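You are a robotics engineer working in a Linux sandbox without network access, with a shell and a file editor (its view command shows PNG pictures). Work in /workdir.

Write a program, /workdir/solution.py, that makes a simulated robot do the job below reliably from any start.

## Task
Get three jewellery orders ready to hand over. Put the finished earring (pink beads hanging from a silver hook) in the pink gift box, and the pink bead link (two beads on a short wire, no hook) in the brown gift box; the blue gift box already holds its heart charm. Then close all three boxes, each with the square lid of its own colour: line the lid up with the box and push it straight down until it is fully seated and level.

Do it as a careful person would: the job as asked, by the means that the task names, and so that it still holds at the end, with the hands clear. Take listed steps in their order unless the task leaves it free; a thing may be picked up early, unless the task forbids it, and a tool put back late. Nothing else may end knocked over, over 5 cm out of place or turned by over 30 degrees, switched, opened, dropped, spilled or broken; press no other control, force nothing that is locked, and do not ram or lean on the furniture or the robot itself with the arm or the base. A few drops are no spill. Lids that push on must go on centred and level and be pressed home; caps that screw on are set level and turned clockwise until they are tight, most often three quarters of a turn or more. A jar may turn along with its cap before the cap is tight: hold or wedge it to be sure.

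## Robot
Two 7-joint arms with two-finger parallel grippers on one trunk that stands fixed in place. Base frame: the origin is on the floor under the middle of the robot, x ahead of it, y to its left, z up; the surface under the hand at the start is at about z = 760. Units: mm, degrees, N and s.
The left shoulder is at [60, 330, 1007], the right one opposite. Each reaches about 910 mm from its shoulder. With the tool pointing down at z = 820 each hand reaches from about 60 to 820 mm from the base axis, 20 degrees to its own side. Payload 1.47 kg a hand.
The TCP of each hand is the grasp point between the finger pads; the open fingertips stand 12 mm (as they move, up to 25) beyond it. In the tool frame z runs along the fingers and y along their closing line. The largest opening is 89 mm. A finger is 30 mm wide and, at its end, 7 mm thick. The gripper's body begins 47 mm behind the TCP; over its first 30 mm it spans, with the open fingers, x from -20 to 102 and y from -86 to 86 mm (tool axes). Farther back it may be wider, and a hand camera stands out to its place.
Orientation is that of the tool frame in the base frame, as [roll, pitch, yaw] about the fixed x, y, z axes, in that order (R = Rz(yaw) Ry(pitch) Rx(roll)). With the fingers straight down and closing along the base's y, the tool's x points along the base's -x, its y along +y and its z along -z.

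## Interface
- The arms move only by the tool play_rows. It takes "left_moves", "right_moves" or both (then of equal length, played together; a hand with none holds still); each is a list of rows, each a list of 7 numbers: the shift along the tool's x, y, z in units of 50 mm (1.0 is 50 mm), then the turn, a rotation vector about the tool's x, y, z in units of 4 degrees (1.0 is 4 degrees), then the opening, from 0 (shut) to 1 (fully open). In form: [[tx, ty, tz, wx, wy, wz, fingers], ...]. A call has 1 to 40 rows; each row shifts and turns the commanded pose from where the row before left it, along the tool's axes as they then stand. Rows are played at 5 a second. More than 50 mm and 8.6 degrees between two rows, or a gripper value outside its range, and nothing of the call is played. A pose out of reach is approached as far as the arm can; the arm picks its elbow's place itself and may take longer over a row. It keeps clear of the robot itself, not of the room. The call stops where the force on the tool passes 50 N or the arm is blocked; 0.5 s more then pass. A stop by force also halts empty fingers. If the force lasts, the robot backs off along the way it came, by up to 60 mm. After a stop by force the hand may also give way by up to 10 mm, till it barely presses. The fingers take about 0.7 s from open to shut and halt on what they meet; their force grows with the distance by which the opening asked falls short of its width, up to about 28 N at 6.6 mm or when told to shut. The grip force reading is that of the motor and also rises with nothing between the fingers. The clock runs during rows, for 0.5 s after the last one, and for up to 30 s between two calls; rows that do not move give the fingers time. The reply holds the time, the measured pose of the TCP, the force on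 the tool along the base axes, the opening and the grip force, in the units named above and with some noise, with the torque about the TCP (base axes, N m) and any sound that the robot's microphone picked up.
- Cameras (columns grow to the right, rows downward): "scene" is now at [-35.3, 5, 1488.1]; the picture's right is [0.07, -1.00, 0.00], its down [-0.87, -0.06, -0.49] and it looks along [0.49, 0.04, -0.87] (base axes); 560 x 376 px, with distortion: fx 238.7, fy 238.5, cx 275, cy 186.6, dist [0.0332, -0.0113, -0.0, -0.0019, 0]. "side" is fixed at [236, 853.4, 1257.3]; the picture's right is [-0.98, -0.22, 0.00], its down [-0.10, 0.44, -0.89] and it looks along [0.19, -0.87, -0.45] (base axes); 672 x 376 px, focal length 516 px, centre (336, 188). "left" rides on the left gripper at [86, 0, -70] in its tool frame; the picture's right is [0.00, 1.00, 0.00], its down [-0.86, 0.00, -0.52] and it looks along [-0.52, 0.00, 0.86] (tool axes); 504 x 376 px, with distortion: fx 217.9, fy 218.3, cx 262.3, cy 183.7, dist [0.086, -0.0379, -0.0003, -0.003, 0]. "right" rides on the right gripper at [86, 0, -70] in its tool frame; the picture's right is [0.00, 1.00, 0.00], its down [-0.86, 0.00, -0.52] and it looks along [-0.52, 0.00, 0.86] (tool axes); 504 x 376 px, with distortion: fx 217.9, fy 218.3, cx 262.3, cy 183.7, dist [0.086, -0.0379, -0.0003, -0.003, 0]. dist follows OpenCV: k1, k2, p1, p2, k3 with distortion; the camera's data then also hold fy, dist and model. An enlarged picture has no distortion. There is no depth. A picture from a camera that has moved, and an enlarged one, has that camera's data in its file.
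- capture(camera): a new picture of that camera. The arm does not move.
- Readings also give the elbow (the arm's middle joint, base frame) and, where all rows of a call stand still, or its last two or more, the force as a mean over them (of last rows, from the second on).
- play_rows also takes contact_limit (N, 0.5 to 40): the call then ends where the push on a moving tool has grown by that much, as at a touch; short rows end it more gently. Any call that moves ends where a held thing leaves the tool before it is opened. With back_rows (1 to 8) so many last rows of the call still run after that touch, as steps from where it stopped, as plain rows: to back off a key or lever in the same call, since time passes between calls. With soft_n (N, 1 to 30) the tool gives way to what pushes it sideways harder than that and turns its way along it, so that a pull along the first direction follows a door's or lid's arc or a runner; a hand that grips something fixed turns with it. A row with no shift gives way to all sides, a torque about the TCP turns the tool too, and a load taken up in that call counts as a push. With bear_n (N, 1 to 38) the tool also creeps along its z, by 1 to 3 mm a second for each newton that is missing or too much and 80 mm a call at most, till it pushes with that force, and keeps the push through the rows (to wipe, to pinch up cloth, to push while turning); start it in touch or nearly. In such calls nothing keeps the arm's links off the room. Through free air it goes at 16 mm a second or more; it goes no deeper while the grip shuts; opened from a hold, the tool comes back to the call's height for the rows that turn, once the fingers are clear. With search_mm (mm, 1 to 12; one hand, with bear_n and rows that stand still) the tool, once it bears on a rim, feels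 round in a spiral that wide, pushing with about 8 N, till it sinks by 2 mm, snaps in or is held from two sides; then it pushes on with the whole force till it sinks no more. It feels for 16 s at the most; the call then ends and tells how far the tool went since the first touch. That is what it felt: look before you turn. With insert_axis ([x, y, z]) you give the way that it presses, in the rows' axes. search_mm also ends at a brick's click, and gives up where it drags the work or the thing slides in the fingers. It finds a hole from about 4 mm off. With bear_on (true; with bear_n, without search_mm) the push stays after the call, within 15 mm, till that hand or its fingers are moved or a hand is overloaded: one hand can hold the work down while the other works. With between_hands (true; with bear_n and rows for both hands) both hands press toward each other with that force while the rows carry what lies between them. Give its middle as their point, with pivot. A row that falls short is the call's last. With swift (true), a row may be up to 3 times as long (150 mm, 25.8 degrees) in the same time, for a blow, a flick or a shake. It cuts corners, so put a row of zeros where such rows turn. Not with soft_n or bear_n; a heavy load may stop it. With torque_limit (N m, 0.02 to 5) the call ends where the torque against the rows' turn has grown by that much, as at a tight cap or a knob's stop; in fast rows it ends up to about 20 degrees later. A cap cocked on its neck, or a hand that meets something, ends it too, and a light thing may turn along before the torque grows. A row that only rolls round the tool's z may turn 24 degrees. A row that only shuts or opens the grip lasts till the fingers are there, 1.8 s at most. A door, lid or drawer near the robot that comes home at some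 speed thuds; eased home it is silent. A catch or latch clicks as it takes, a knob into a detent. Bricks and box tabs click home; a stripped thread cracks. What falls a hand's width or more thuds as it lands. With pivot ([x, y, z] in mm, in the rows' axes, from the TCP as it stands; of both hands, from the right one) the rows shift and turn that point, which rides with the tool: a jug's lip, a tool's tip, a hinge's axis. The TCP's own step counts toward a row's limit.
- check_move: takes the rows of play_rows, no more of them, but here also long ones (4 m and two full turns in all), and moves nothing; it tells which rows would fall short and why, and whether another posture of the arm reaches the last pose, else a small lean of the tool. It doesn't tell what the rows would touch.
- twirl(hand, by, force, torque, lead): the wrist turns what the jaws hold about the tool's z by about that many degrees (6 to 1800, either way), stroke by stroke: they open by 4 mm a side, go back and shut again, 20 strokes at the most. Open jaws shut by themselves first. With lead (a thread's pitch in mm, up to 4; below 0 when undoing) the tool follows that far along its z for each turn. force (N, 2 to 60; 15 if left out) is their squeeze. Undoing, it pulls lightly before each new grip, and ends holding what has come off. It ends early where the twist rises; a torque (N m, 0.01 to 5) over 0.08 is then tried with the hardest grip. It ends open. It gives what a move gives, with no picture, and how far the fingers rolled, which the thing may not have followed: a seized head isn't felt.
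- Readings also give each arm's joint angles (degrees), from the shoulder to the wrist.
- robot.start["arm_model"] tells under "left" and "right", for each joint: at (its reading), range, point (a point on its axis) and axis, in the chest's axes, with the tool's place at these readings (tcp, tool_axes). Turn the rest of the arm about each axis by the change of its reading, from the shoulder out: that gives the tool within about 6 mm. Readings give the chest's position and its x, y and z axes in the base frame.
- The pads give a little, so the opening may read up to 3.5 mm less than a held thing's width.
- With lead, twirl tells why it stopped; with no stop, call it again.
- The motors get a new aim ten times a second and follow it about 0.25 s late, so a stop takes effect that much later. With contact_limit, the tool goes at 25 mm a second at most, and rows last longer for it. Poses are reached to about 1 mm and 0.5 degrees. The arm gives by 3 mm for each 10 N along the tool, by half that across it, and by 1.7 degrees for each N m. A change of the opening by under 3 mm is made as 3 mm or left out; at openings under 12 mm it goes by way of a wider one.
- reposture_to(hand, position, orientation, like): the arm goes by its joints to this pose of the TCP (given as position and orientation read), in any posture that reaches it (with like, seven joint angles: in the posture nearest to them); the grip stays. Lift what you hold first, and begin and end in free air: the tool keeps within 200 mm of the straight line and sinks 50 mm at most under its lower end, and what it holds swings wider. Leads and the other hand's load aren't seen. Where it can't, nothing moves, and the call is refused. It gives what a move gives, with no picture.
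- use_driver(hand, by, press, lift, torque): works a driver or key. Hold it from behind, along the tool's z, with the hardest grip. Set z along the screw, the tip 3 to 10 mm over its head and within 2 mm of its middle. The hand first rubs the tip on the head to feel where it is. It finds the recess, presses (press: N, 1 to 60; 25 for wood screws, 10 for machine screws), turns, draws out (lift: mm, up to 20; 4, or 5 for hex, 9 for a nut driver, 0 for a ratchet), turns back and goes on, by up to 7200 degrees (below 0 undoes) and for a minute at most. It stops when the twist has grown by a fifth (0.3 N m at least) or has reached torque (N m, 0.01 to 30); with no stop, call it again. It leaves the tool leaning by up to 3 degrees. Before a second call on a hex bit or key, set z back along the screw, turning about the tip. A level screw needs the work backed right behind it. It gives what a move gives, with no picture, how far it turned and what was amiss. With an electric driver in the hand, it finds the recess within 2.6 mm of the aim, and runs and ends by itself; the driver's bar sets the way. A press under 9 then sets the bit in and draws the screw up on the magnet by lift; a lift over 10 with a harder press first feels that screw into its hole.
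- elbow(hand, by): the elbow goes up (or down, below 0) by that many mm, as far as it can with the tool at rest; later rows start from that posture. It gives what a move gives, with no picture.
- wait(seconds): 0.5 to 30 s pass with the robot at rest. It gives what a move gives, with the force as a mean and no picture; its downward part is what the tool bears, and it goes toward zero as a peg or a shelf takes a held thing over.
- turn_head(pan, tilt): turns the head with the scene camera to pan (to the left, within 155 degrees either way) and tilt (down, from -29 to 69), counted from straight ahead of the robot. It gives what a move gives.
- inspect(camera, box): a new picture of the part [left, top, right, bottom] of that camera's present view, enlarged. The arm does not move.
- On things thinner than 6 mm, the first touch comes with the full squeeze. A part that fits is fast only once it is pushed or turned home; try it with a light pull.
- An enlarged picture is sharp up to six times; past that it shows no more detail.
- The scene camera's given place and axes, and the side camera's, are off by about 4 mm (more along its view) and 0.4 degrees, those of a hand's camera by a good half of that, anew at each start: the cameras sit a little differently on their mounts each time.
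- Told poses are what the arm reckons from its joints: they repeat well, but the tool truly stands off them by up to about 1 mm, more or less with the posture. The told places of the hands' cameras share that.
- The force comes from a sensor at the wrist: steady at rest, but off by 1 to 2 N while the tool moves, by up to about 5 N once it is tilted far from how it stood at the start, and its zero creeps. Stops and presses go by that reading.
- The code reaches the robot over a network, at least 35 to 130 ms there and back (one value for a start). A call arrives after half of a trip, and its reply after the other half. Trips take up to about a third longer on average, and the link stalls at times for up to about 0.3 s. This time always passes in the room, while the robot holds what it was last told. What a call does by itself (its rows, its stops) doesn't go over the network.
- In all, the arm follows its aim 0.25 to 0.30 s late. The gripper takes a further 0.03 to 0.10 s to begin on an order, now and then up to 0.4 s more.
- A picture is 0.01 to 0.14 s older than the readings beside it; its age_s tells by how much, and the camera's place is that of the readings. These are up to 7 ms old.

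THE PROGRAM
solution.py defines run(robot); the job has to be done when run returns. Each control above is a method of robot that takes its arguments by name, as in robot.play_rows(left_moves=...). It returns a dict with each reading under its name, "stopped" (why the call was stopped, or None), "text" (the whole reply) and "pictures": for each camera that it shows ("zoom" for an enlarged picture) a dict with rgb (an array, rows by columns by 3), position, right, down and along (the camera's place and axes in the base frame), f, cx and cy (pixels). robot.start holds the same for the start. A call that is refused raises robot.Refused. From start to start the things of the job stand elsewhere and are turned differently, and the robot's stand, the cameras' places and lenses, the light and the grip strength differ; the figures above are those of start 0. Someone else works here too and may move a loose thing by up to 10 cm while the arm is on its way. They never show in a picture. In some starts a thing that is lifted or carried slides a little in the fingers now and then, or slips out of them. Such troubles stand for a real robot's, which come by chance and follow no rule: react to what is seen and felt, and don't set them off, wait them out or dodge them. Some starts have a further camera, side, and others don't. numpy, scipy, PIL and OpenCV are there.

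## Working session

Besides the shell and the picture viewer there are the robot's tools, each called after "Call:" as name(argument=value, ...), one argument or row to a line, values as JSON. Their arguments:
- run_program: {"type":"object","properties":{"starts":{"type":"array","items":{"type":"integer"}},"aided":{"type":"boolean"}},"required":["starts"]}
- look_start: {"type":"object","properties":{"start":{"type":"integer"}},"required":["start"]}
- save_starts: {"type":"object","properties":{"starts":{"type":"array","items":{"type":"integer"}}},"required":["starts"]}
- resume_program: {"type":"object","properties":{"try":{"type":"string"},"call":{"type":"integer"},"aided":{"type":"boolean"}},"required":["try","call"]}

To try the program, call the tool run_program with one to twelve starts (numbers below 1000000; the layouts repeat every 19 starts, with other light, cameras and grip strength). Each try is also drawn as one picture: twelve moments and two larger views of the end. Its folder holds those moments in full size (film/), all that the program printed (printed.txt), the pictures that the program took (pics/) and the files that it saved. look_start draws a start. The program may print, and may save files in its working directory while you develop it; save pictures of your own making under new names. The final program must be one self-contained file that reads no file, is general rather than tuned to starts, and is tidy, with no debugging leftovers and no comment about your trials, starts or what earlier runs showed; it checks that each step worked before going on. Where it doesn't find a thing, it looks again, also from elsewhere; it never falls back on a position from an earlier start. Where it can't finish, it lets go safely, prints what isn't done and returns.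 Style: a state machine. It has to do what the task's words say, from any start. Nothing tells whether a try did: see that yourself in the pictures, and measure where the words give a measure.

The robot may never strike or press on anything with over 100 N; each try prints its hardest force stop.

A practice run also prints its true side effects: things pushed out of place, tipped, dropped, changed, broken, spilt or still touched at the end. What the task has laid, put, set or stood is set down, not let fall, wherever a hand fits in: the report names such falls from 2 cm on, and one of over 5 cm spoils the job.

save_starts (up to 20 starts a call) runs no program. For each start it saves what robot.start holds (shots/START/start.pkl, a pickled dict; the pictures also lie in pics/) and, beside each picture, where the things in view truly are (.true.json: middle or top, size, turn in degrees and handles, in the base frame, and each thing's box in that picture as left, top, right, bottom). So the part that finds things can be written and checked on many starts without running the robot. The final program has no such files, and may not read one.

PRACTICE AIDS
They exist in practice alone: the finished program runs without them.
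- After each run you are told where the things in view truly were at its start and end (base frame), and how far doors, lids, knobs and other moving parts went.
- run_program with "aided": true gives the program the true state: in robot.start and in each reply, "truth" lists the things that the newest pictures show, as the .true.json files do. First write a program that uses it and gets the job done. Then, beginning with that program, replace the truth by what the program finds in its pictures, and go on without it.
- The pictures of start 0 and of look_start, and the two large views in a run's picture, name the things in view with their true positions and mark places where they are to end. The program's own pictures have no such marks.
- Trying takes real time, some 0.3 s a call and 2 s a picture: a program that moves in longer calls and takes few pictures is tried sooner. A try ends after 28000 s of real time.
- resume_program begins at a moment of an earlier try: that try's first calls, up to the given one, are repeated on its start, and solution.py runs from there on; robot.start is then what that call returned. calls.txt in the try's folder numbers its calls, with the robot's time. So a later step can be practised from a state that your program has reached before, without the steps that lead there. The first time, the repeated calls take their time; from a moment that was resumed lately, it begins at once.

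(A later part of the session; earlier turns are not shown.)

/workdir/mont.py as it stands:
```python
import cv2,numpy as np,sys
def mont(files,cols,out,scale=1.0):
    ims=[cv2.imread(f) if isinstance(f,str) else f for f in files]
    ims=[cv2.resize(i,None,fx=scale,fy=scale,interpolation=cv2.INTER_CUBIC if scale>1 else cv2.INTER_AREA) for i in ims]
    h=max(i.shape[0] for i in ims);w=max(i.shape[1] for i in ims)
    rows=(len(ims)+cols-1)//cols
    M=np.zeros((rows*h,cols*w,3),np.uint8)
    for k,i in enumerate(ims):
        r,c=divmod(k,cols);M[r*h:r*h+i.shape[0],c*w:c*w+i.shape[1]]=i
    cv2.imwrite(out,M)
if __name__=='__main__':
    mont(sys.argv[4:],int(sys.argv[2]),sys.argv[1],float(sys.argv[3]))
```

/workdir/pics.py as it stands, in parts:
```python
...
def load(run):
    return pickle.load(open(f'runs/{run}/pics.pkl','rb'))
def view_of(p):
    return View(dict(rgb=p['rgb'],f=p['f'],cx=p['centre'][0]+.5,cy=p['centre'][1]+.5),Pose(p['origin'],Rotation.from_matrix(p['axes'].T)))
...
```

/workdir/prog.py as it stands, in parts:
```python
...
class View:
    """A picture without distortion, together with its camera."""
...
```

```bash
cd /workdir && sed -n 421,900p control.py; cat debug.py build.sh
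```

```text
            if colour == self.colour or not (colour or any(apart(box.p, o.p) < 40 for o in others)):
                return box
        return None

    def scan_for_box(self, point, yaw, height):
        for beyond in (40, 110, -30, 180):
            self.arm.hover(point, yaw, height, beyond, step=25)
            box = self.sight_box(point, 150)
            if box:
                return box
        del self.boxes[self.colour]
        raise Setback(f"the {self.colour} box is not where it was")

    def approach_box(self, height):
        """Stand just beyond the box, in line with it, till two looks at it agree."""
        box, last = self.boxes[self.colour], None
        for _ in range(6):
            if not self.arm.reaches(box.p, 12):
                self.load.lay_at = Pose.level(self.free_spot(), 0)
                raise Setback(f"the {self.colour} box is out of this hand's reach")
            roomy = self.roomy_yaw(self.boxes[self.colour])
            yaw = roomy + wrap(box.yaw - roomy, 90)
            self.arm.hover(box.p, yaw, height, 40, step=25)
            box = self.sight_box(box.p, 50) or self.scan_for_box(box.p, yaw, height)
            if apart(box.p, self.boxes[self.colour].p) > 20:
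                self.boxes[self.colour] = Pose.level(at_height(box.p, RIM), box.yaw)
            elif last and apart(box.p, last.p) < 0.8:
                self.box = Pose.level(box.p, yaw + wrap(box.yaw - yaw, 90))
                return
            last = box
        raise Setback(f"the {self.colour} box can't be measured")

    def let_go(self, opening):
        self.arm.grip(opening)
        self.load = None
        self.arm.go(self.arm.pose.moved(25 * UP), self.arm.above(self.arm.pose, LOOK + 10), step=15)
        self.arm.asked = FULL_OPENING

    # Jewellery
    def nearest_jewel(self, point, radius):
        self.view = self.arm.look_around(point, radius + 15)
        jewels = find_jewels(self.view, point - radius - 25, point + radius + 25, 0.5, 0.42)
        return next((jewel for jewel in jewels if apart(jewel.pose.p, point) < radius), None)

    def find_jewel(self):
        lead = max(self.open_leads(), key=lambda lead: lead.score + 0.25 * (lead.kind == self.step))
        point = lead.pose.p
        self.take_arm(point, self.boxes[self.colour].p)
        self.arm.hover(point, self.arm.yaw_for(point, lead.pose.yaw, 180))
        self.jewel = self.nearest_jewel(point, 35)
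        if self.jewel and outside(self.boxes[self.colour], BOX_HALF, self.jewel.pose.p) < 0:
            self.box = self.boxes[self.colour]
            return State.CHECK_JEWEL
        if self.jewel and (self.jewel.kind == self.step or self.step == "link" and not self.given_up):
            return State.PICK_JEWEL
        self.false_leads.append(point)
        raise Setback("it is not what the head camera saw")

    def plan_grasp(self):
        """Where the fingertips come down round the beads, clear of all that lies near."""
        beads = self.jewel.pose
        yaw = self.arm.yaw_for(beads.p, beads.yaw, 180)
        clutter = Clutter(self.view.without(beads.apply(block(8, 4.5, -3, 3))),
                          beads.p - 45, beads.p + 45, 0.5)
        clutter.layer = cv2.GaussianBlur(clutter.layer, (0, 0), 2.0)
        options = []
        for opening, turn in product((18.0, 13.0), range(-30, 31, 10)):
            stance = self.arm.stance(beads.p, yaw + turn, finger_reach(opening))
            soles = stance.r.apply(patch(FINGER_HALF, -opening / 2 - 7, opening / 2 + 7))
            play = opening / 2 - BEAD_RADIUS - 2.0 - 6 * abs(np.sin(np.radians(turn)))
            for along, across in product(range(-14, 15, 2), (-play, 0, play)[:3 * (play > 0)]):
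                shift = stance.r.apply([along, across, 0])
                centre = beads.p + shift
                lifted = -(soles + shift)[:, 2].min()
                cost = (clutter.at(centre + soles).sum() + (along / 7) ** 4 + (turn / 12) ** 2
                        + 0.4 * across ** 2 + 0.8 * (18 - opening) + 3 * lifted ** 2
                        + sum(40 for failed in self.failed_grasps if apart(failed, centre) < 4))
                options.append((cost, centre, yaw + turn, opening))
        return min(options, key=lambda option: option[0])[1:]

    def pick_jewel(self):
        arm, point = self.arm, self.jewel.pose.p
        arm.hover(point, arm.yaw_for(point, self.jewel.pose.yaw, 180), LOOK - 10)
        self.jewel = self.nearest_jewel(point, 25)
        if self.jewel is None:
            raise Setback("the beads are gone")
        centre, yaw, opening = self.plan_grasp()
        self.failed_grasps.append(centre)
        down = arm.stance(at_height(centre, TABLE), yaw, finger_reach(opening))
        arm.grip(opening)
        arm.go(down.moved(40 * UP))
        if arm.touch(down.moved(8 * UP), step=5) or not arm.touch(down.moved(-4 * UP), 2.5, 1.0):
            raise Setback("the fingers did not get down to the beads")
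        slope_across = abs(down.r.apply([0, 1.0, 0])[2])
        if not 3.5 < arm.grip(0.0, sink=(opening / 2 - BEAD_RADIUS) * slope_across) < 8.0:
            arm.grip(opening)
            raise Setback("the fingers did not close on the beads")
        self.failed_grasps.pop()
        self.load = Load(arm.pose.inverse() * self.jewel.pose, self.jewel.pose)
        self.leads = [lead for lead in self.leads if apart(lead.pose.p, point) > 30]
        arm.go(arm.pose.moved(20 * UP), step=6)
        return State.PUT_JEWEL

    def put_jewel(self):
        """Lay the piece on the floor of its box, drawing it along so that a hook lies down."""
        arm = self.arm
        hook = 1.0 if self.step == "earring" else 0.0
        self.approach_box(RIM + 10 + 22 * hook + finger_reach(0))
        along = self.load.in_hand.r.apply([hook, 0, 0])[0]

        def over_floor(height, drawn):
            x = np.clip(-self.load.in_hand.p[0] - drawn * along, -13, 13)
            spot = at_height(self.box.apply([x, 0, 0]), TABLE + BOX_WALL + height)
            return arm.stance(spot, self.box.yaw, finger_reach(arm.opening))

        arm.go(over_floor(arm.tips[2] - TABLE, 0), step=15)
        for height, drawn, force in ((22, 0, 4), (12, 6, 4), (5, 9, 6), (-2, 10, 3)):
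            arm.touch(over_floor(height, drawn), force, 1.0 + max(height, 0) / 4)
        if arm.tips[2] > TABLE + 18:
            raise Setback("the fingers did not get down into the box")
        self.let_go(15.0)
        return State.CHECK_JEWEL

    def check_jewel(self):
        for turn in (0, 90):
            self.arm.hover(self.box.p, self.arm.yaw_for(self.box.p, self.box.yaw + turn, 180),
                           LOOK + 10, beyond=60)
            view = self.arm.look(self.box.apply(1.3 * BOX_SOLID))
            jewels = find_jewels(view, self.box.p - 55, self.box.p + 55, 0.5, 0.35)
            for _, box in find_boxes(view, self.box.p - 70, self.box.p + 70):
                if apart(box.p, self.box.p) < 40 and any(
                        outside(box, BOX_HALF - 3, jewel.pose.p) < 0 for jewel in jewels):
                    return self.next_step()
        self.false_leads.append(self.box.p)
        raise Setback("it is not to be seen in its box")

    # Lids
    def sight_lid(self, point, radius):
        view = self.arm.look_around(point, radius)
        return find_lid(view, self.colour, point - radius - 30, point + radius + 30, FREE)

    def find_lid(self):
        """Stand over the lid, in line with it, till two looks at it agree."""
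        lid, last = self.lids[self.colour], None
        for _ in range(5):
            self.take_arm(lid.p, self.boxes[self.colour].p)
            roomy = self.roomy_yaw(self.lids[self.colour])
            yaw = roomy + wrap(lid.yaw - roomy, 90)
            raised = lid.p[2] > LID_LYING + 5
            self.arm.hover(lid.p, yaw, lid.p[2] + 63 - 12 * bool(last), beyond=60 * raised)
            lid = self.sight_lid(lid.p, 55) or self.sight_lid(lid.p, 150)
            if lid is None:
                break
            if apart(lid.p, self.lids[self.colour].p) > 20:
                self.lids[self.colour] = lid
            elif last and apart(lid.p, last.p) < 1.0:
                self.lid = lid * Pose.level(np.zeros(3), 90 * round(wrap(yaw - lid.yaw) / 90))
                if is_seated(lid):
                    self.box = self.lid.moved((RIM - LID_SEATED) * UP)
                    return State.PRESS_LID
                return State.PICK_LID
            last = lid
        raise Setback("the lid is not where it was")

    def pick_lid(self):
        arm = self.arm
        grasp = self.lid if self.lid.tilt > 2 else Pose.level(self.lid.p, self.lid.yaw)
        down = grasp * Pose.level((finger_reach(2 * LID_HALF) + 2.5 - LID_HEIGHT) * UP, 0)
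        lift = down.r.apply(UP)
        self.failed_grasps.append(down.p)
        arm.grip(LID_OPENING)
        arm.go(down.moved(35 * lift))
        if not arm.touch(down.moved(14 * lift), step=5):
            arm.touch(down, step=3)
        if arm.pose.p[2] > down.p[2] + 3:
            raise Setback("the fingers did not get down beside the lid")
        if arm.grip(LID_GRIP) > 2 * LID_HALF + 2:
            arm.grip(LID_OPENING)
            raise Setback("the fingers did not close on the lid alone")
        self.failed_grasps.pop()
        lying = self.lid.p[2] < LID_LYING + 2
        self.load = Load(arm.pose.inverse() * self.lid,
                         self.lid if lying else Pose.level(self.free_spot(), 0))
        del self.lids[self.colour]
        arm.go(arm.pose.moved(15 * UP), step=6)
        return State.ALIGN_LID

    def measure_held_lid(self):
        fit = fit_lid(self.view, self.held(), self.colour, FREE, self.arm.opening)
        if fit.share < 0.7:
            raise Setback("the lid is not to be seen in the hand")
        self.load.in_hand = self.arm.pose.inverse() * fit.pose
        return fit.pose

    def lid_has_shifted(self):
        """Whether the lid has left the place in the fingers where it was last measured."""
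        held = self.held()
        fit = refit_lid(self.arm.look(held.apply(1.15 * LID_SOLID)), held, FREE, self.arm.opening)
        shift = np.abs(fit.pose.apply(LID_SOLID) - held.apply(LID_SOLID)).max()
        return fit.share < 0.75 or shift > 1.5

    def lid_over_box(self, gap):
        """The hand's pose that holds the lid level and in line, its edge so far over the rim."""
        return self.box.moved((gap + LID_HEIGHT) * UP) * self.load.in_hand.inverse()

    def align_lid(self):
        arm = self.arm
        self.approach_box(RIM + 14 + LID_HEIGHT - self.load.in_hand.p[2])
        arm.go(self.lid_over_box(12), step=15)
        arm.go(self.lid_over_box(3), step=5)
        edge = self.load.in_hand.apply(block(BOX_HALF, BOX_HALF, -LID_HEIGHT, -LID_HEIGHT))
        arm.settle(self.lid_over_box(3), edge)
        if self.lid_has_shifted():
            raise Setback("the lid slid in the fingers", State.ALIGN_LID)
        return State.PUSH_LID

    def push_lid(self):
        arm = self.arm
        if arm.touch(arm.pose.moved(-6 * UP), 4.0) or self.lid_has_shifted():
            arm.go(arm.pose.moved(12 * UP), step=4)
            raise Setback("the lid caught on the rim", State.ALIGN_LID)
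        arm.touch(self.lid_over_box(LID_SEATED - RIM - LID_HEIGHT), 4.0)
        self.let_go(LID_OPENING - 2)
        return State.PRESS_LID

    def press_lid(self):
        arm = self.arm
        down = arm.stance(at_height(self.box.p, LID_SEATED), self.box.yaw, finger_reach(0))
        arm.grip(0.0)
        arm.go(down.moved(14 * UP))
        if not arm.touch(down.moved(-4 * UP), step=1.5):
            raise Setback("no lid is to be felt on the box")
        arm.play([[0] * 6] * 8, bear_n=PRESS)
        arm.move(down.moved(15 * UP), step=8)
        arm.asked = FULL_OPENING
        return State.CHECK_LID

    def check_lid(self):
        self.arm.hover(self.box.p, self.box.yaw, LOOK + 10, beyond=60)
        lid = self.sight_lid(self.box.p, 55)
        if lid is None:
            raise Setback("the lid is not to be seen on its box")
        if is_seated(lid):
            return self.next_step()
        self.lids[self.colour] = lid
        raise Setback("the lid is not seated", State.FIND_LID)

    # Trouble
    def set_down(self):
        """Lay what the hand may still hold on the bench."""
        arm, load = self.arm, self.load
        self.load = None
        spot = load.lay_at.p
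        try:
            arm.hover(spot, arm.yaw_for(spot, (load.lay_at * load.in_hand.inverse()).yaw, 180),
                      RIM + 45, step=25)
        finally:
            arm.touch(arm.pose.moved((TABLE + 12 - arm.tips[2]) * UP), step=4)
            arm.touch(arm.pose.moved((TABLE + 1 - arm.tips[2]) * UP))

    def recover(self):
        arm = self.arm
        if self.load:
            self.set_down()
        if arm.opening < LID_OPENING - 3:
            arm.grip(arm.opening + 8)
        if self.setbacks >= TRIES:
            self.given_up += [step for step in self.todo if step in (self.step, self.colour)]
            self.todo = [self.step] + [step for step in self.todo if step not in self.given_up]
            self.next_step()
        return State.SURVEY if self.todo else State.FINISH

    def finish(self):
        for arm in self.arms:
            with suppress(self.robot.Refused):
                arm.park()
        undone = self.given_up + self.todo
        for step in undone:
            print(f"Not done: the {step} is not in its box." if step in ORDERS
                  else f"Not done: the {step} box is not closed.")
        if not undone:
            print("Both pieces are packed and all three boxes are closed.")


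def run(robot):
    Job(robot).run()


# ---- development wrapper (not part of the final program)
import pickle, time, sys, re, traceback
_LOG = open("log.txt", "w")
_PICS = []
TRIES = 4
def dbg(*a):
    print(*a, file=_LOG, flush=True)
def _fmt(p):
    if p is None: return "None"
    e = p.r.as_euler("xyz", degrees=True)
    return "(%.2f %.2f %.2f | %.2f %.2f %.2f)" % (*p.p, *e)
class Logged:
    def __init__(s, robot):
        s.r = robot; s.start = robot.start; s.Refused = robot.Refused; s.truth = {}
    def __getattr__(s, name):
        f = getattr(s.r, name)
        def call(**kw):
            r = f(**kw)
            if name in ("play_rows", "reposture_to", "wait"):
                h = kw.get("hand") or ("left" if "left_moves" in kw else "right")
                rows = kw.get(h + "_moves", [])
                o = {k: v for k, v in kw.items() if k not in (h + "_moves", "position", "orientation", "like", "hand")}
                e = r[h + "_orientation"]
                dbg("   %6.1f %s %s n=%d %s pos=%s rpy=%s F=%s T=%s op=%s/%s j=%s %s" % (r["clock"], name[:4], h[0], len(rows), o or "", r[h + "_position"],
                    [round(wrap(e[0] - 180), 1), e[1], round(wrap(e[2] - 180), 1)], r[h + "_force"], r[h + "_torque"], r[h + "_opening"], r[h + "_grasp_force"], ",".join("%.0f" % q for q in r[h + "_joint angles"]), (r["stopped"] or "")[:90]))
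                m = re.search(r"(?i)[^\n]*(sound|heard|click|thud|out of reach)[^\n]*", r["text"])
                if m: dbg("   SOUND", m.group(0)[-150:])
            return r
        return call
def _wrap_state(name):
    f = getattr(Job, name)
    def g(self):
        dbg("==", name, self.todo[:1])
        t = time.process_time()
        try:
            return f(self)
        except Setback as e:
            dbg("!! setback", e); raise
        except Exception as e:
            dbg("!! CRASH", traceback.format_exc()); raise
        finally:
            if name == "survey":
                dbg("   boxes", {c: _fmt(p) for c, p in self.boxes.items()}, "lids", {c: _fmt(p) for c, p in self.lids.items()})
                dbg("   leads", [(j.pose.p[:2].round().tolist(), round(j.score, 2), len(j.wire)) for j in self.leads])
            if name in ("find_jewel", "pick_jewel") and self.jewel: dbg("   jewel", _fmt(self.jewel.pose), round(self.jewel.score, 2), len(self.jewel.wire))
            if name in ("align_lid", "put_jewel"): dbg("   box", _fmt(self.box), "in_hand", self.load and _fmt(self.load.in_hand))
            if name == "find_lid": dbg("   lid", _fmt(self.lid))
    setattr(Job, name, g)
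for _s in State:
    _wrap_state(_s.name.lower())
def _wrap_fit(name):
    f = globals()[name]
    def g(view, *a, **k):
        r = f(view, *a, **k)
        if sys._getframe(1).f_code.co_name not in ("find_boxes", "find_lid", "<listcomp>"):
            dbg("   ", name, _fmt(r.pose), "share %.2f len %.0f" % (r.share, r.length))
        return r
    globals()[name] = g
_wrap_fit("fit_lid"); _wrap_fit("fit_box")
_rf = refit_lid
def refit_lid(view, pose, *a):
    r = _rf(view, pose, *a)
    if sys._getframe(1).f_code.co_name == "lid_has_shifted":
        dbg("    SHIFT", _fmt(pose.inverse() * r.pose), "%.2f share %.2f" % (np.abs(r.pose.apply(LID_SOLID) - pose.apply(LID_SOLID)).max(), r.share))
    return r
_sl = Job.sight_lid
def _sight_lid(self, p, radius):
    r = _sl(self, p, radius); dbg("    sight_lid", sys._getframe(1).f_code.co_name, radius, _fmt(r)); return r
Job.sight_lid = _sight_lid
_se = Arm.settle
def _settle(self, target, points):
    e0 = (self.pose.apply(points) - target.apply(points)).mean(0)
    _se(self, target, points)
    dbg("    SETTLE", e0.round(2), target.r.inv().apply((self.pose.apply(points) - target.apply(points)).mean(0)).round(2), _fmt(target.inverse() * self.pose))
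Arm.settle = _settle
_pic = Arm.picture_of
def _picture_of(self, points):
    v = _pic(self, points)
    fr = sys._getframe(1); names = []
    while fr and len(names) < 6:
        names.append(fr.f_code.co_name); fr = fr.f_back
    _PICS.append(dict(rgb=v.rgb.astype(np.uint8), origin=v.origin, axes=v.axes, f=v.f, centre=v.centre, hand=self.pose.p, quat=self.pose.r.as_quat(), opening=self.opening, names=names, arm=self.name, clock=self.reading.get("clock")))
    dbg("    pic", len(_PICS) - 1, names[:3])
    return v
Arm.picture_of = _picture_of
_cal = Arm.calibrate
def _calibrate(self):
    _cal(self); dbg("    mount", self.name, self.calibrated, self.mount.p.round(2))
Arm.calibrate = _calibrate
_plan = Job.plan_grasp
def _plan_grasp(self):
    r = _plan(self); dbg("    grasp", (self.jewel.pose.inverse().apply(r[0])).round(1), "turn", round(wrap(r[1] - self.jewel.pose.yaw, 180)), "opening", r[2]); return r
Job.plan_grasp = _plan_grasp
_fj = find_jewels
def find_jewels(view, low, high, step, least):
    r = _fj(view, low, high, step, min(least, 0.2))
    if step < 1: dbg("    jewels", [(j.pose.p[:2].round(1).tolist(), round(j.pose.yaw), round(j.score, 2), len(j.wire)) for j in r[:4]])
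    return [j for j in r if j.score > least]
def run(robot):
    try:
        Job(Logged(robot)).run()
    finally:
        pickle.dump(_PICS, open("pics.pkl", "wb"))

_sb = Job.sight_box
def _sight_box(self, p, radius):
    r = _sb(self, p, radius); dbg("    sight_box", radius, _fmt(r)); return r
Job.sight_box = _sight_box
#!/bin/bash
# ./build.sh dev | final
cd /workdir
if [ "$1" = final ]; then cat vision.py control.py > solution.py; else cat vision.py control.py debug.py $2 > solution.py; fi
cat vision.py control.py > prog.py
python3 -m py_compile solution.py && wc -l solution.py
```

```bash
cd /workdir && cat exp5.py; echo ------; cat exp4.py | head -80; echo -----; ls
```

```text
def run(robot):
    job = Job(Logged(robot))
    if robot.start["right_joint angles"][0] > 0: PARK_JOINTS["right"] = [-140, 63, 139, 133, -36, 100, -124]
    if robot.start["left_joint angles"][6] > 0: PARK_JOINTS["left"] = [170, 45, -150, 133, 22, 88, -146]
    for arm in job.arms: arm.park()
    for arm in job.arms[::-1]:
        s = arm.side
        for x, y in ((450, 350), (700, 350), (620, -34), (450, -200), (250, -160), (250, 60), (300, 300), (500, 500), (760, 100), (400, 0)):
            p = np.array([x, y * s, 0.0])
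            try: arm.hover(p, arm.yaw_for(p, arm.azimuth(p) + 60 * s, 180), TABLE + 110)
            except Setback as e: dbg("!!", e)
        arm.park()
------
def experiment(robot):
    job = resumed(robot, {}); arm = job.arms[1]; arm.asked = 72.6
    t = Pose.level([622.8, 34, 819], -61.5)
    print(arm.reading["right_joint angles"], arm.reading["right_elbow"], arm.reading["left_position"], arm.reading["left_elbow"])
    arm.move(t, step=15)
    print(arm.reading["text"][:900])
    for by in (-40, 80):
        try:
            arm.reading = robot.elbow(hand="right", by=by); print(arm.reading["text"][:200])
        except robot.Refused as e: print(e)
        arm.move(t, step=15)
        print(arm.reading["right_position"], arm.reading["right_joint angles"], arm.reading["right_elbow"])
-----
__pycache__
base.py
build.sh
control.py
control_old1.py
data.py
debug.py
e.py
exp1.py
exp2.py
exp3.py
exp4.py
exp5.py
exp_head.py
jewel_truth.pkl
layouts.pkl
lg.py
lp.py
mont.py
pics
pics.py
prog.py
runs
shots
solution.py
st.py
start0
t10.py
t11.py
t12.py
t13.py
t14.py
t2.py
t3.py
t4.py
t5.py
t6.py
t7.py
t8.py
t9.py
t_survey.py
tools_truth.py
view
vision.py
```

```bash
cd /workdir && cat pics.py st.py lg.py; ls runs; ls runs | wc -l
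```

```text
import pickle,numpy as np,cv2,sys
from mont import mont
from prog import *
def load(run):
    return pickle.load(open(f'runs/{run}/pics.pkl','rb'))
def view_of(p):
    return View(dict(rgb=p['rgb'],f=p['f'],cx=p['centre'][0]+.5,cy=p['centre'][1]+.5),Pose(p['origin'],Rotation.from_matrix(p['axes'].T)))
def hand_of(p): return Pose(p['hand'],Rotation.from_quat(p['quat']))
if __name__=='__main__':
    ims=[]
    for a in sys.argv[3:]:
        if 'start' in a: P=load(a); run=a; continue
        im=P[int(a)]['rgb'][...,::-1].copy(); cv2.putText(im,f"{run[-7:]} {a}",(5,20),0,.6,(0,0,255),2); ims.append(im)
    mont(ims,int(sys.argv[1]),'view/a.png',float(sys.argv[2]))
import sys,glob,re
# st.py runprefix : compact status of a batch
for f in sorted(glob.glob(f'runs/{sys.argv[1]}_start*/log.txt'),key=lambda s:int(re.search(r'start(\d+)',s).group(1))):
    L=open(f).read().split('\n'); print('--',f.split('/')[1])
    pat=sys.argv[2] if len(sys.argv)>2 else '!!|SOUND'
    st=''
    for l in L:
        if l.startswith('=='): st=l[3:]
        if re.search(pat,l): print('  ',st if '!!' in l else '',re.sub(r'\s+',' ',l)[:170])
import sys,re
# lg.py run from_regex [nth] [count]
run,pat=sys.argv[1:3]; nth=int(sys.argv[3]) if len(sys.argv)>3 else 0; n=int(sys.argv[4]) if len(sys.argv)>4 else 40
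L=open(f'runs/{run}/log.txt').read().split('\n')
i=[k for k,l in enumerate(L) if re.search(pat,l)][nth]
for l in L[i:i+n]:
    l=re.sub(r'\s+',' ',l).replace(', ',',').replace('contact_limit','cl').replace(' play','')
    l=re.sub(r' j=\S+','',l); l=re.sub(r'stopped in row (\d+) \(\w+ hand\): the force on the tool changed.*',r'TOUCH\1',l)
    if l.startswith(' pic') and '-p' not in sys.argv: continue
    print(l[:200])
002_start0
003_start0
004_start0
005_start1
005_start10
005_start2
005_start3
005_start4
005_start5
005_start6
005_start7
005_start8
005_start9
006_start11
006_start12
006_start13
006_start14
006_start15
006_start16
006_start17
006_start18
006_start19
007_start0
008_start0
008_start3
009_start0
010_start0
010_start11
010_start17
010_start3
010_start4
010_start6
011_start0
012_start0
013_start1
013_start12
013_start15
013_start16
013_start2
013_start4
013_start5
013_start7
014_start0
015_start12
016_start11
016_start12
46
```

```bash
cd /workdir && for s in 11 12; do echo == $s; grep -o '\(repo\|play\) [lr] .*' runs/016_start$s/log.txt | sed -E 's/n=[0-9]+ +//; s/rpy.*j=/j=/' | cut -c1-90; done; python3 -c "
import pickle
s=pickle.load(open('shots/0/start.pkl','rb'))
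for a in ('left','right'):
    m=s['arm_model'][a]
    print(a, [j['range'] for j in m['joints']] if 'joints' in m else m)
"
```

```text
== 11
repo l pos=[299.7, 500.2, 1060.5] j=134,37,-172,134,5,83,-175 
repo r pos=[299.6, -500.2, 1059.9] j=-137,65,137,130,-39,104,-124 
play r pos=[449.8, -349.4, 869.3] j=-103,30,103,139,-37,55,-92 
play r pos=[699.4, -350.2, 871.8] j=-37,52,55,77,-42,72,-99 
play r pos=[622.2, 34.0, 872.5] j=3,60,58,63,-48,80,-99 
play r pos=[619.5, 34.7, 868.6] j=3,60,58,64,-49,79,-99 
play r pos=[449.0, 199.9, 869.4] j=20,59,62,69,-51,79,-97 
play r pos=[250.9, 159.5, 870.2] j=6,46,77,109,-49,68,-87 
play r pos=[250.2, -59.7, 870.1] j=-55,49,112,149,-50,65,-81 
play r pos=[300.4, -299.9, 869.9] j=-112,73,121,163,-55,83,-74 
play r pos=[500.6, -499.3, 871.7] j=-96,63,94,120,-64,80,-76 
play r pos=[759.5, -101.2, 870.0] j=-3,75,73,40,-70,85,-103 
play r pos=[399.5, 0.1, 870.3] j=-30,63,94,119,-65,80,-76 
play r pos=[399.1, 2.8, 928.9] j=-30,59,99,114,-58,85,-79 
play r pos=[359.0, -198.9, 1000.4] j=-70,72,128,134,-51,102,-90 
repo r pos=[300.1, -499.7, 1059.7] j=-141,61,138,130,-36,101,-128 
play l pos=[449.6, 349.3, 869.1] j=132,10,-135,142,9,45,-127 
play l pos=[700.9, 350.6, 870.3] j=152,-45,-142,77,-28,68,-105 
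play l pos=[621.9, -22.2, 867.8] j=175,-77,-92,65,-77,94,-92 
play l pos=[621.9, -21.9, 869.0] j=175,-77,-92,65,-77,94,-92 
play l pos=[616.5, -27.2, 868.9] j=175,-76,-92,66,-77,94,-91 
play l pos=[610.7, -32.1, 869.1] j=176,-75,-93,66,-75,93,-91 
play l pos=[344.7, -127.1, 869.5] j=175,-65,-92,104,-66,82,-82 
play l pos=[335.0, -128.3, 869.1] j=175,-67,-90,106,-68,84,-80 
play l pos=[250.8, 59.7, 870.4] j=136,-71,-71,147,-64,84,-71 
play l pos=[298.2, 300.8, 871.1] j=77,-90,-61,162,-63,98,-66 
play l pos=[500.5, 499.5, 869.2] j=87,-83,-78,118,-77,97,-72 
play l pos=[758.2, 102.7, 868.3] j=176,-80,-90,41,-86,90,-101 
play l pos=[759.4, 102.8, 869.9] j=175,-80,-91,42,-86,90,-101 
play l pos=[400.9, 0.1, 872.9] j=152,-77,-80,118,-74,92,-73 
play l pos=[400.0, -0.1, 869.8] j=152,-77,-80,118,-74,92,-73 
play l pos=[399.8, -0.2, 930.5] j=152,-73,-74,114,-68,97,-74 
play l pos=[360.4, 200.7, 998.9] j=118,-83,-51,132,-56,112,-84 
repo l pos=[300.4, 499.8, 1060.0] j=134,37,-172,134,5,83,-175 
== 12
repo l pos=[299.1, 500.8, 1059.6] j=11,-45,-31,133,-22,88,-146 
repo r pos=[299.8, -500.7, 1060.1] j=-136,65,137,130,-39,104,-124 
play r pos=[449.6, -349.3, 869.0] j=-103,30,103,139,-37,55,-91 
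play r pos=[700.4, -351.4, 870.8] j=-36,52,55,76,-42,73,-98 
play r pos=[618.9, 34.5, 869.9] j=2,60,59,65,-49,79,-98 
play r pos=[449.1, 199.2, 869.9] j=20,60,62,69,-51,79,-97 
play r pos=[251.9, 160.9, 869.6] j=6,47,77,109,-50,68,-88 
play r pos=[248.5, -60.3, 870.3] j=-55,49,113,150,-51,65,-80 
play r pos=[299.7, -300.6, 871.1] j=-112,74,122,163,-55,83,-74 
play r pos=[500.8, -499.6, 870.8] j=-95,62,93,119,-64,80,-77 
play r pos=[760.8, -101.9, 871.9] j=-2,74,73,40,-69,84,-103 
play r pos=[399.7, -0.3, 870.5] j=-30,63,94,119,-65,80,-77 
play r pos=[399.8, -0.9, 929.7] j=-31,60,100,115,-58,85,-79 
play r pos=[359.8, -199.8, 1000.0] j=-70,73,128,134,-51,102,-90 
repo r pos=[299.8, -500.3, 1060.1] j=-136,65,137,130,-39,104,-124 
play l pos=[449.4, 349.9, 868.8] j=22,-7,-25,142,-4,45,-117 
play l pos=[700.4, 351.3, 869.3] j=13,41,-21,78,15,64,-128 
play l pos=[620.3, -33.4, 871.4] j=39,46,-9,66,7,68,-123 
play l pos=[448.3, -200.0, 870.6] j=56,42,-3,72,2,65,-121 
play l pos=[250.0, -159.2, 870.2] j=66,17,3,113,-1,51,-119 
play l pos=[250.3, 59.3, 870.9] j=60,-18,-5,153,-2,46,-119 
play l pos=[299.9, 300.6, 869.7] j=25,-43,-20,168,-16,54,-107 
play l pos=[501.0, 499.2, 869.6] j=19,10,-41,125,9,48,-126 
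play l pos=[759.6, 101.2, 868.8] j=25,61,-17,43,16,71,-125 
play l pos=[399.3, 0.4, 870.7] j=53,8,-9,124,2,48,-122 
play l pos=[399.7, 0.3, 930.6] j=53,3,-9,120,1,57,-121 
play l pos=[359.0, 199.2, 1000.3] j=47,-32,-19,139,-11,72,-131 
repo l pos=[300.1, 500.4, 1060.2] j=12,-46,-32,133,-22,88,-146 
left {'at': [39.54, -15.11, -14.0, 116.55, -3.69, 78.22, -153.26], 'range': [[-175.0, 175.0], [-116.0, 118.0], [-175.0, 175.0], [-3.0, 181.0], [-175.0, 175.0], [-95.0, 178.0], [-175.0, 175.0]], 'point': [[60.0, 330.0, 0.0], [60.0, 330.0, 0.0], [1.1, 378.6, 282.9], [47.1, 357.1, 296.1], [362.8, 203.5, 301.5], [362.8, 203.5, 301.5], [430.6, 169.3, 204.5]], 'axis': [[0.0, 0.0, -1.0], [0.6366, 0.7712, 0.0], [0.2011, -0.166, -0.9654], [0.4376, 0.897, -0.0631], [-0.8739, 0.4407, 0.2052], [0.4503, 0.8929, -0.0001], [0.001, -0.0004, 1.0]], 'slides': [False, False, False, False, False, False, False], 'tcp': [430.4, 169.4, 54.7], 'tool_axes': [[-1.0, 0.0003, 0.001], [0.0003, 1.0, 0.0004], [-0.001, 0.0004, -1.0]]}
right {'at': [83.39, -28.06, -49.66, 120.27, -21.4, 79.45, -138.58], 'range': [[-175.0, 175.0], [-116.0, 118.0], [-175.0, 175.0], [-3.0, 181.0], [-175.0, 175.0], [-95.0, 178.0], [-175.0, 175.0]], 'point': [[60.0, -330.0, 0.0], [60.0, -330.0, 0.0], [44.1, -466.9, 258.6], [87.3, -441.7, 274.5], [368.6, -231.7, 283.3], [368.6, -231.7, 283.3], [425.8, -181.4, 186.4]], 'axis': [[0.0, 0.0, 1.0], [-0.9934, 0.1151, 0.0], [-0.0541, -0.4673, 0.8824], [-0.5657, 0.7426, 0.3586], [0.738, 0.6499, -0.1818], [-0.6609, 0.7504, -0.0002], [0.0012, 0.0007, -1.0]], 'slides': [False, False, False, False, False, False, False], 'tcp': [425.9, -181.3, 36.6], 'tool_axes': [[-1.0, 0.0008, -0.0012], [0.0008, 1.0, 0.0007], [0.0012, 0.0007, -1.0]]}
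```

```bash
cd /workdir && ls shots | tr '\n' ' '; cat > t15.py <<'E'
from pics import *
for s in (1,2,4,5,7,12,15,16):
    st=pickle.load(open(f'shots/{s}/start.pkl','rb'))
    P=load(f'013_start{s}')
    for arm in ('left','right'):
        g0=View(st['pictures'][arm]).grey
        G=np.array([view_of(p).grey for p in P if p['arm']==arm])
        if len(G)==0: print(s,arm,g0.round(3)); continue
        d=np.linalg.norm(G-np.median(G,0),axis=1)
        print(s,arm,g0.round(3),np.median(G,0).round(3),'n',len(G),'spread',np.sort(d)[::-1][:6].round(3), np.median(d).round(3))
E
python3 t15.py
```

```text
0 1 10 11 12 13 14 15 16 17 18 2 3 4 5 6 7 8 9 1 left [0.003 0.027] [0.008 0.024] n 30 spread [0.305 0.303 0.192 0.191 0.191 0.19 ] 0.005
1 right [0.019 0.03 ] [0.023 0.033] n 15 spread [0.182 0.181 0.007 0.006 0.006 0.006] 0.004
2 left [ 0.046 -0.035] [ 0.045 -0.037] n 13 spread [0.191 0.191 0.016 0.013 0.012 0.006] 0.005
2 right [ 0.015 -0.022] [ 0.018 -0.021] n 23 spread [0.313 0.313 0.183 0.182 0.009 0.006] 0.004
4 left [-0.003  0.036] [-0.007  0.037] n 13 spread [0.201 0.197 0.017 0.014 0.014 0.009] 0.008
4 right [0.008 0.017] [0.01  0.023] n 24 spread [0.307 0.303 0.182 0.182 0.181 0.18 ] 0.004
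5 left [0.011 0.007] [0.01  0.008] n 18 spread [0.202 0.202 0.2   0.196 0.022 0.017] 0.002
5 right [ 0.027 -0.005] [ 0.031 -0.008] n 20 spread [0.311 0.31  0.165 0.165 0.013 0.013] 0.004
7 left [ 0.005 -0.028] [ 0.   -0.03] n 12 spread [0.198 0.197 0.003 0.002 0.002 0.002] 0.001
7 right [ 0.002 -0.051] [ 0.004 -0.049] n 15 spread [0.297 0.293 0.015 0.012 0.011 0.01 ] 0.004
12 left [ 0.039 -0.082] [ 0.039 -0.084] n 18 spread [0.191 0.191 0.19  0.189 0.027 0.018] 0.005
12 right [ 0.103 -0.104] [ 0.1   -0.092] n 30 spread [0.318 0.312 0.009 0.009 0.009 0.009] 0.004
15 left [ 0.057 -0.033] [ 0.058 -0.021] n 13 spread [0.195 0.195 0.039 0.036 0.033 0.004] 0.004
15 right [ 0.05  -0.032] [ 0.053 -0.019] n 33 spread [0.305 0.302 0.301 0.301 0.3   0.3  ] 0.015
16 left [-0.008 -0.025] [-0.007 -0.026] n 14 spread [0.199 0.198 0.021 0.017 0.015 0.007] 0.007
16 right [ 0.022 -0.04 ] [ 0.031 -0.046] n 24 spread [0.305 0.3   0.183 0.182 0.182 0.182] 0.009
```

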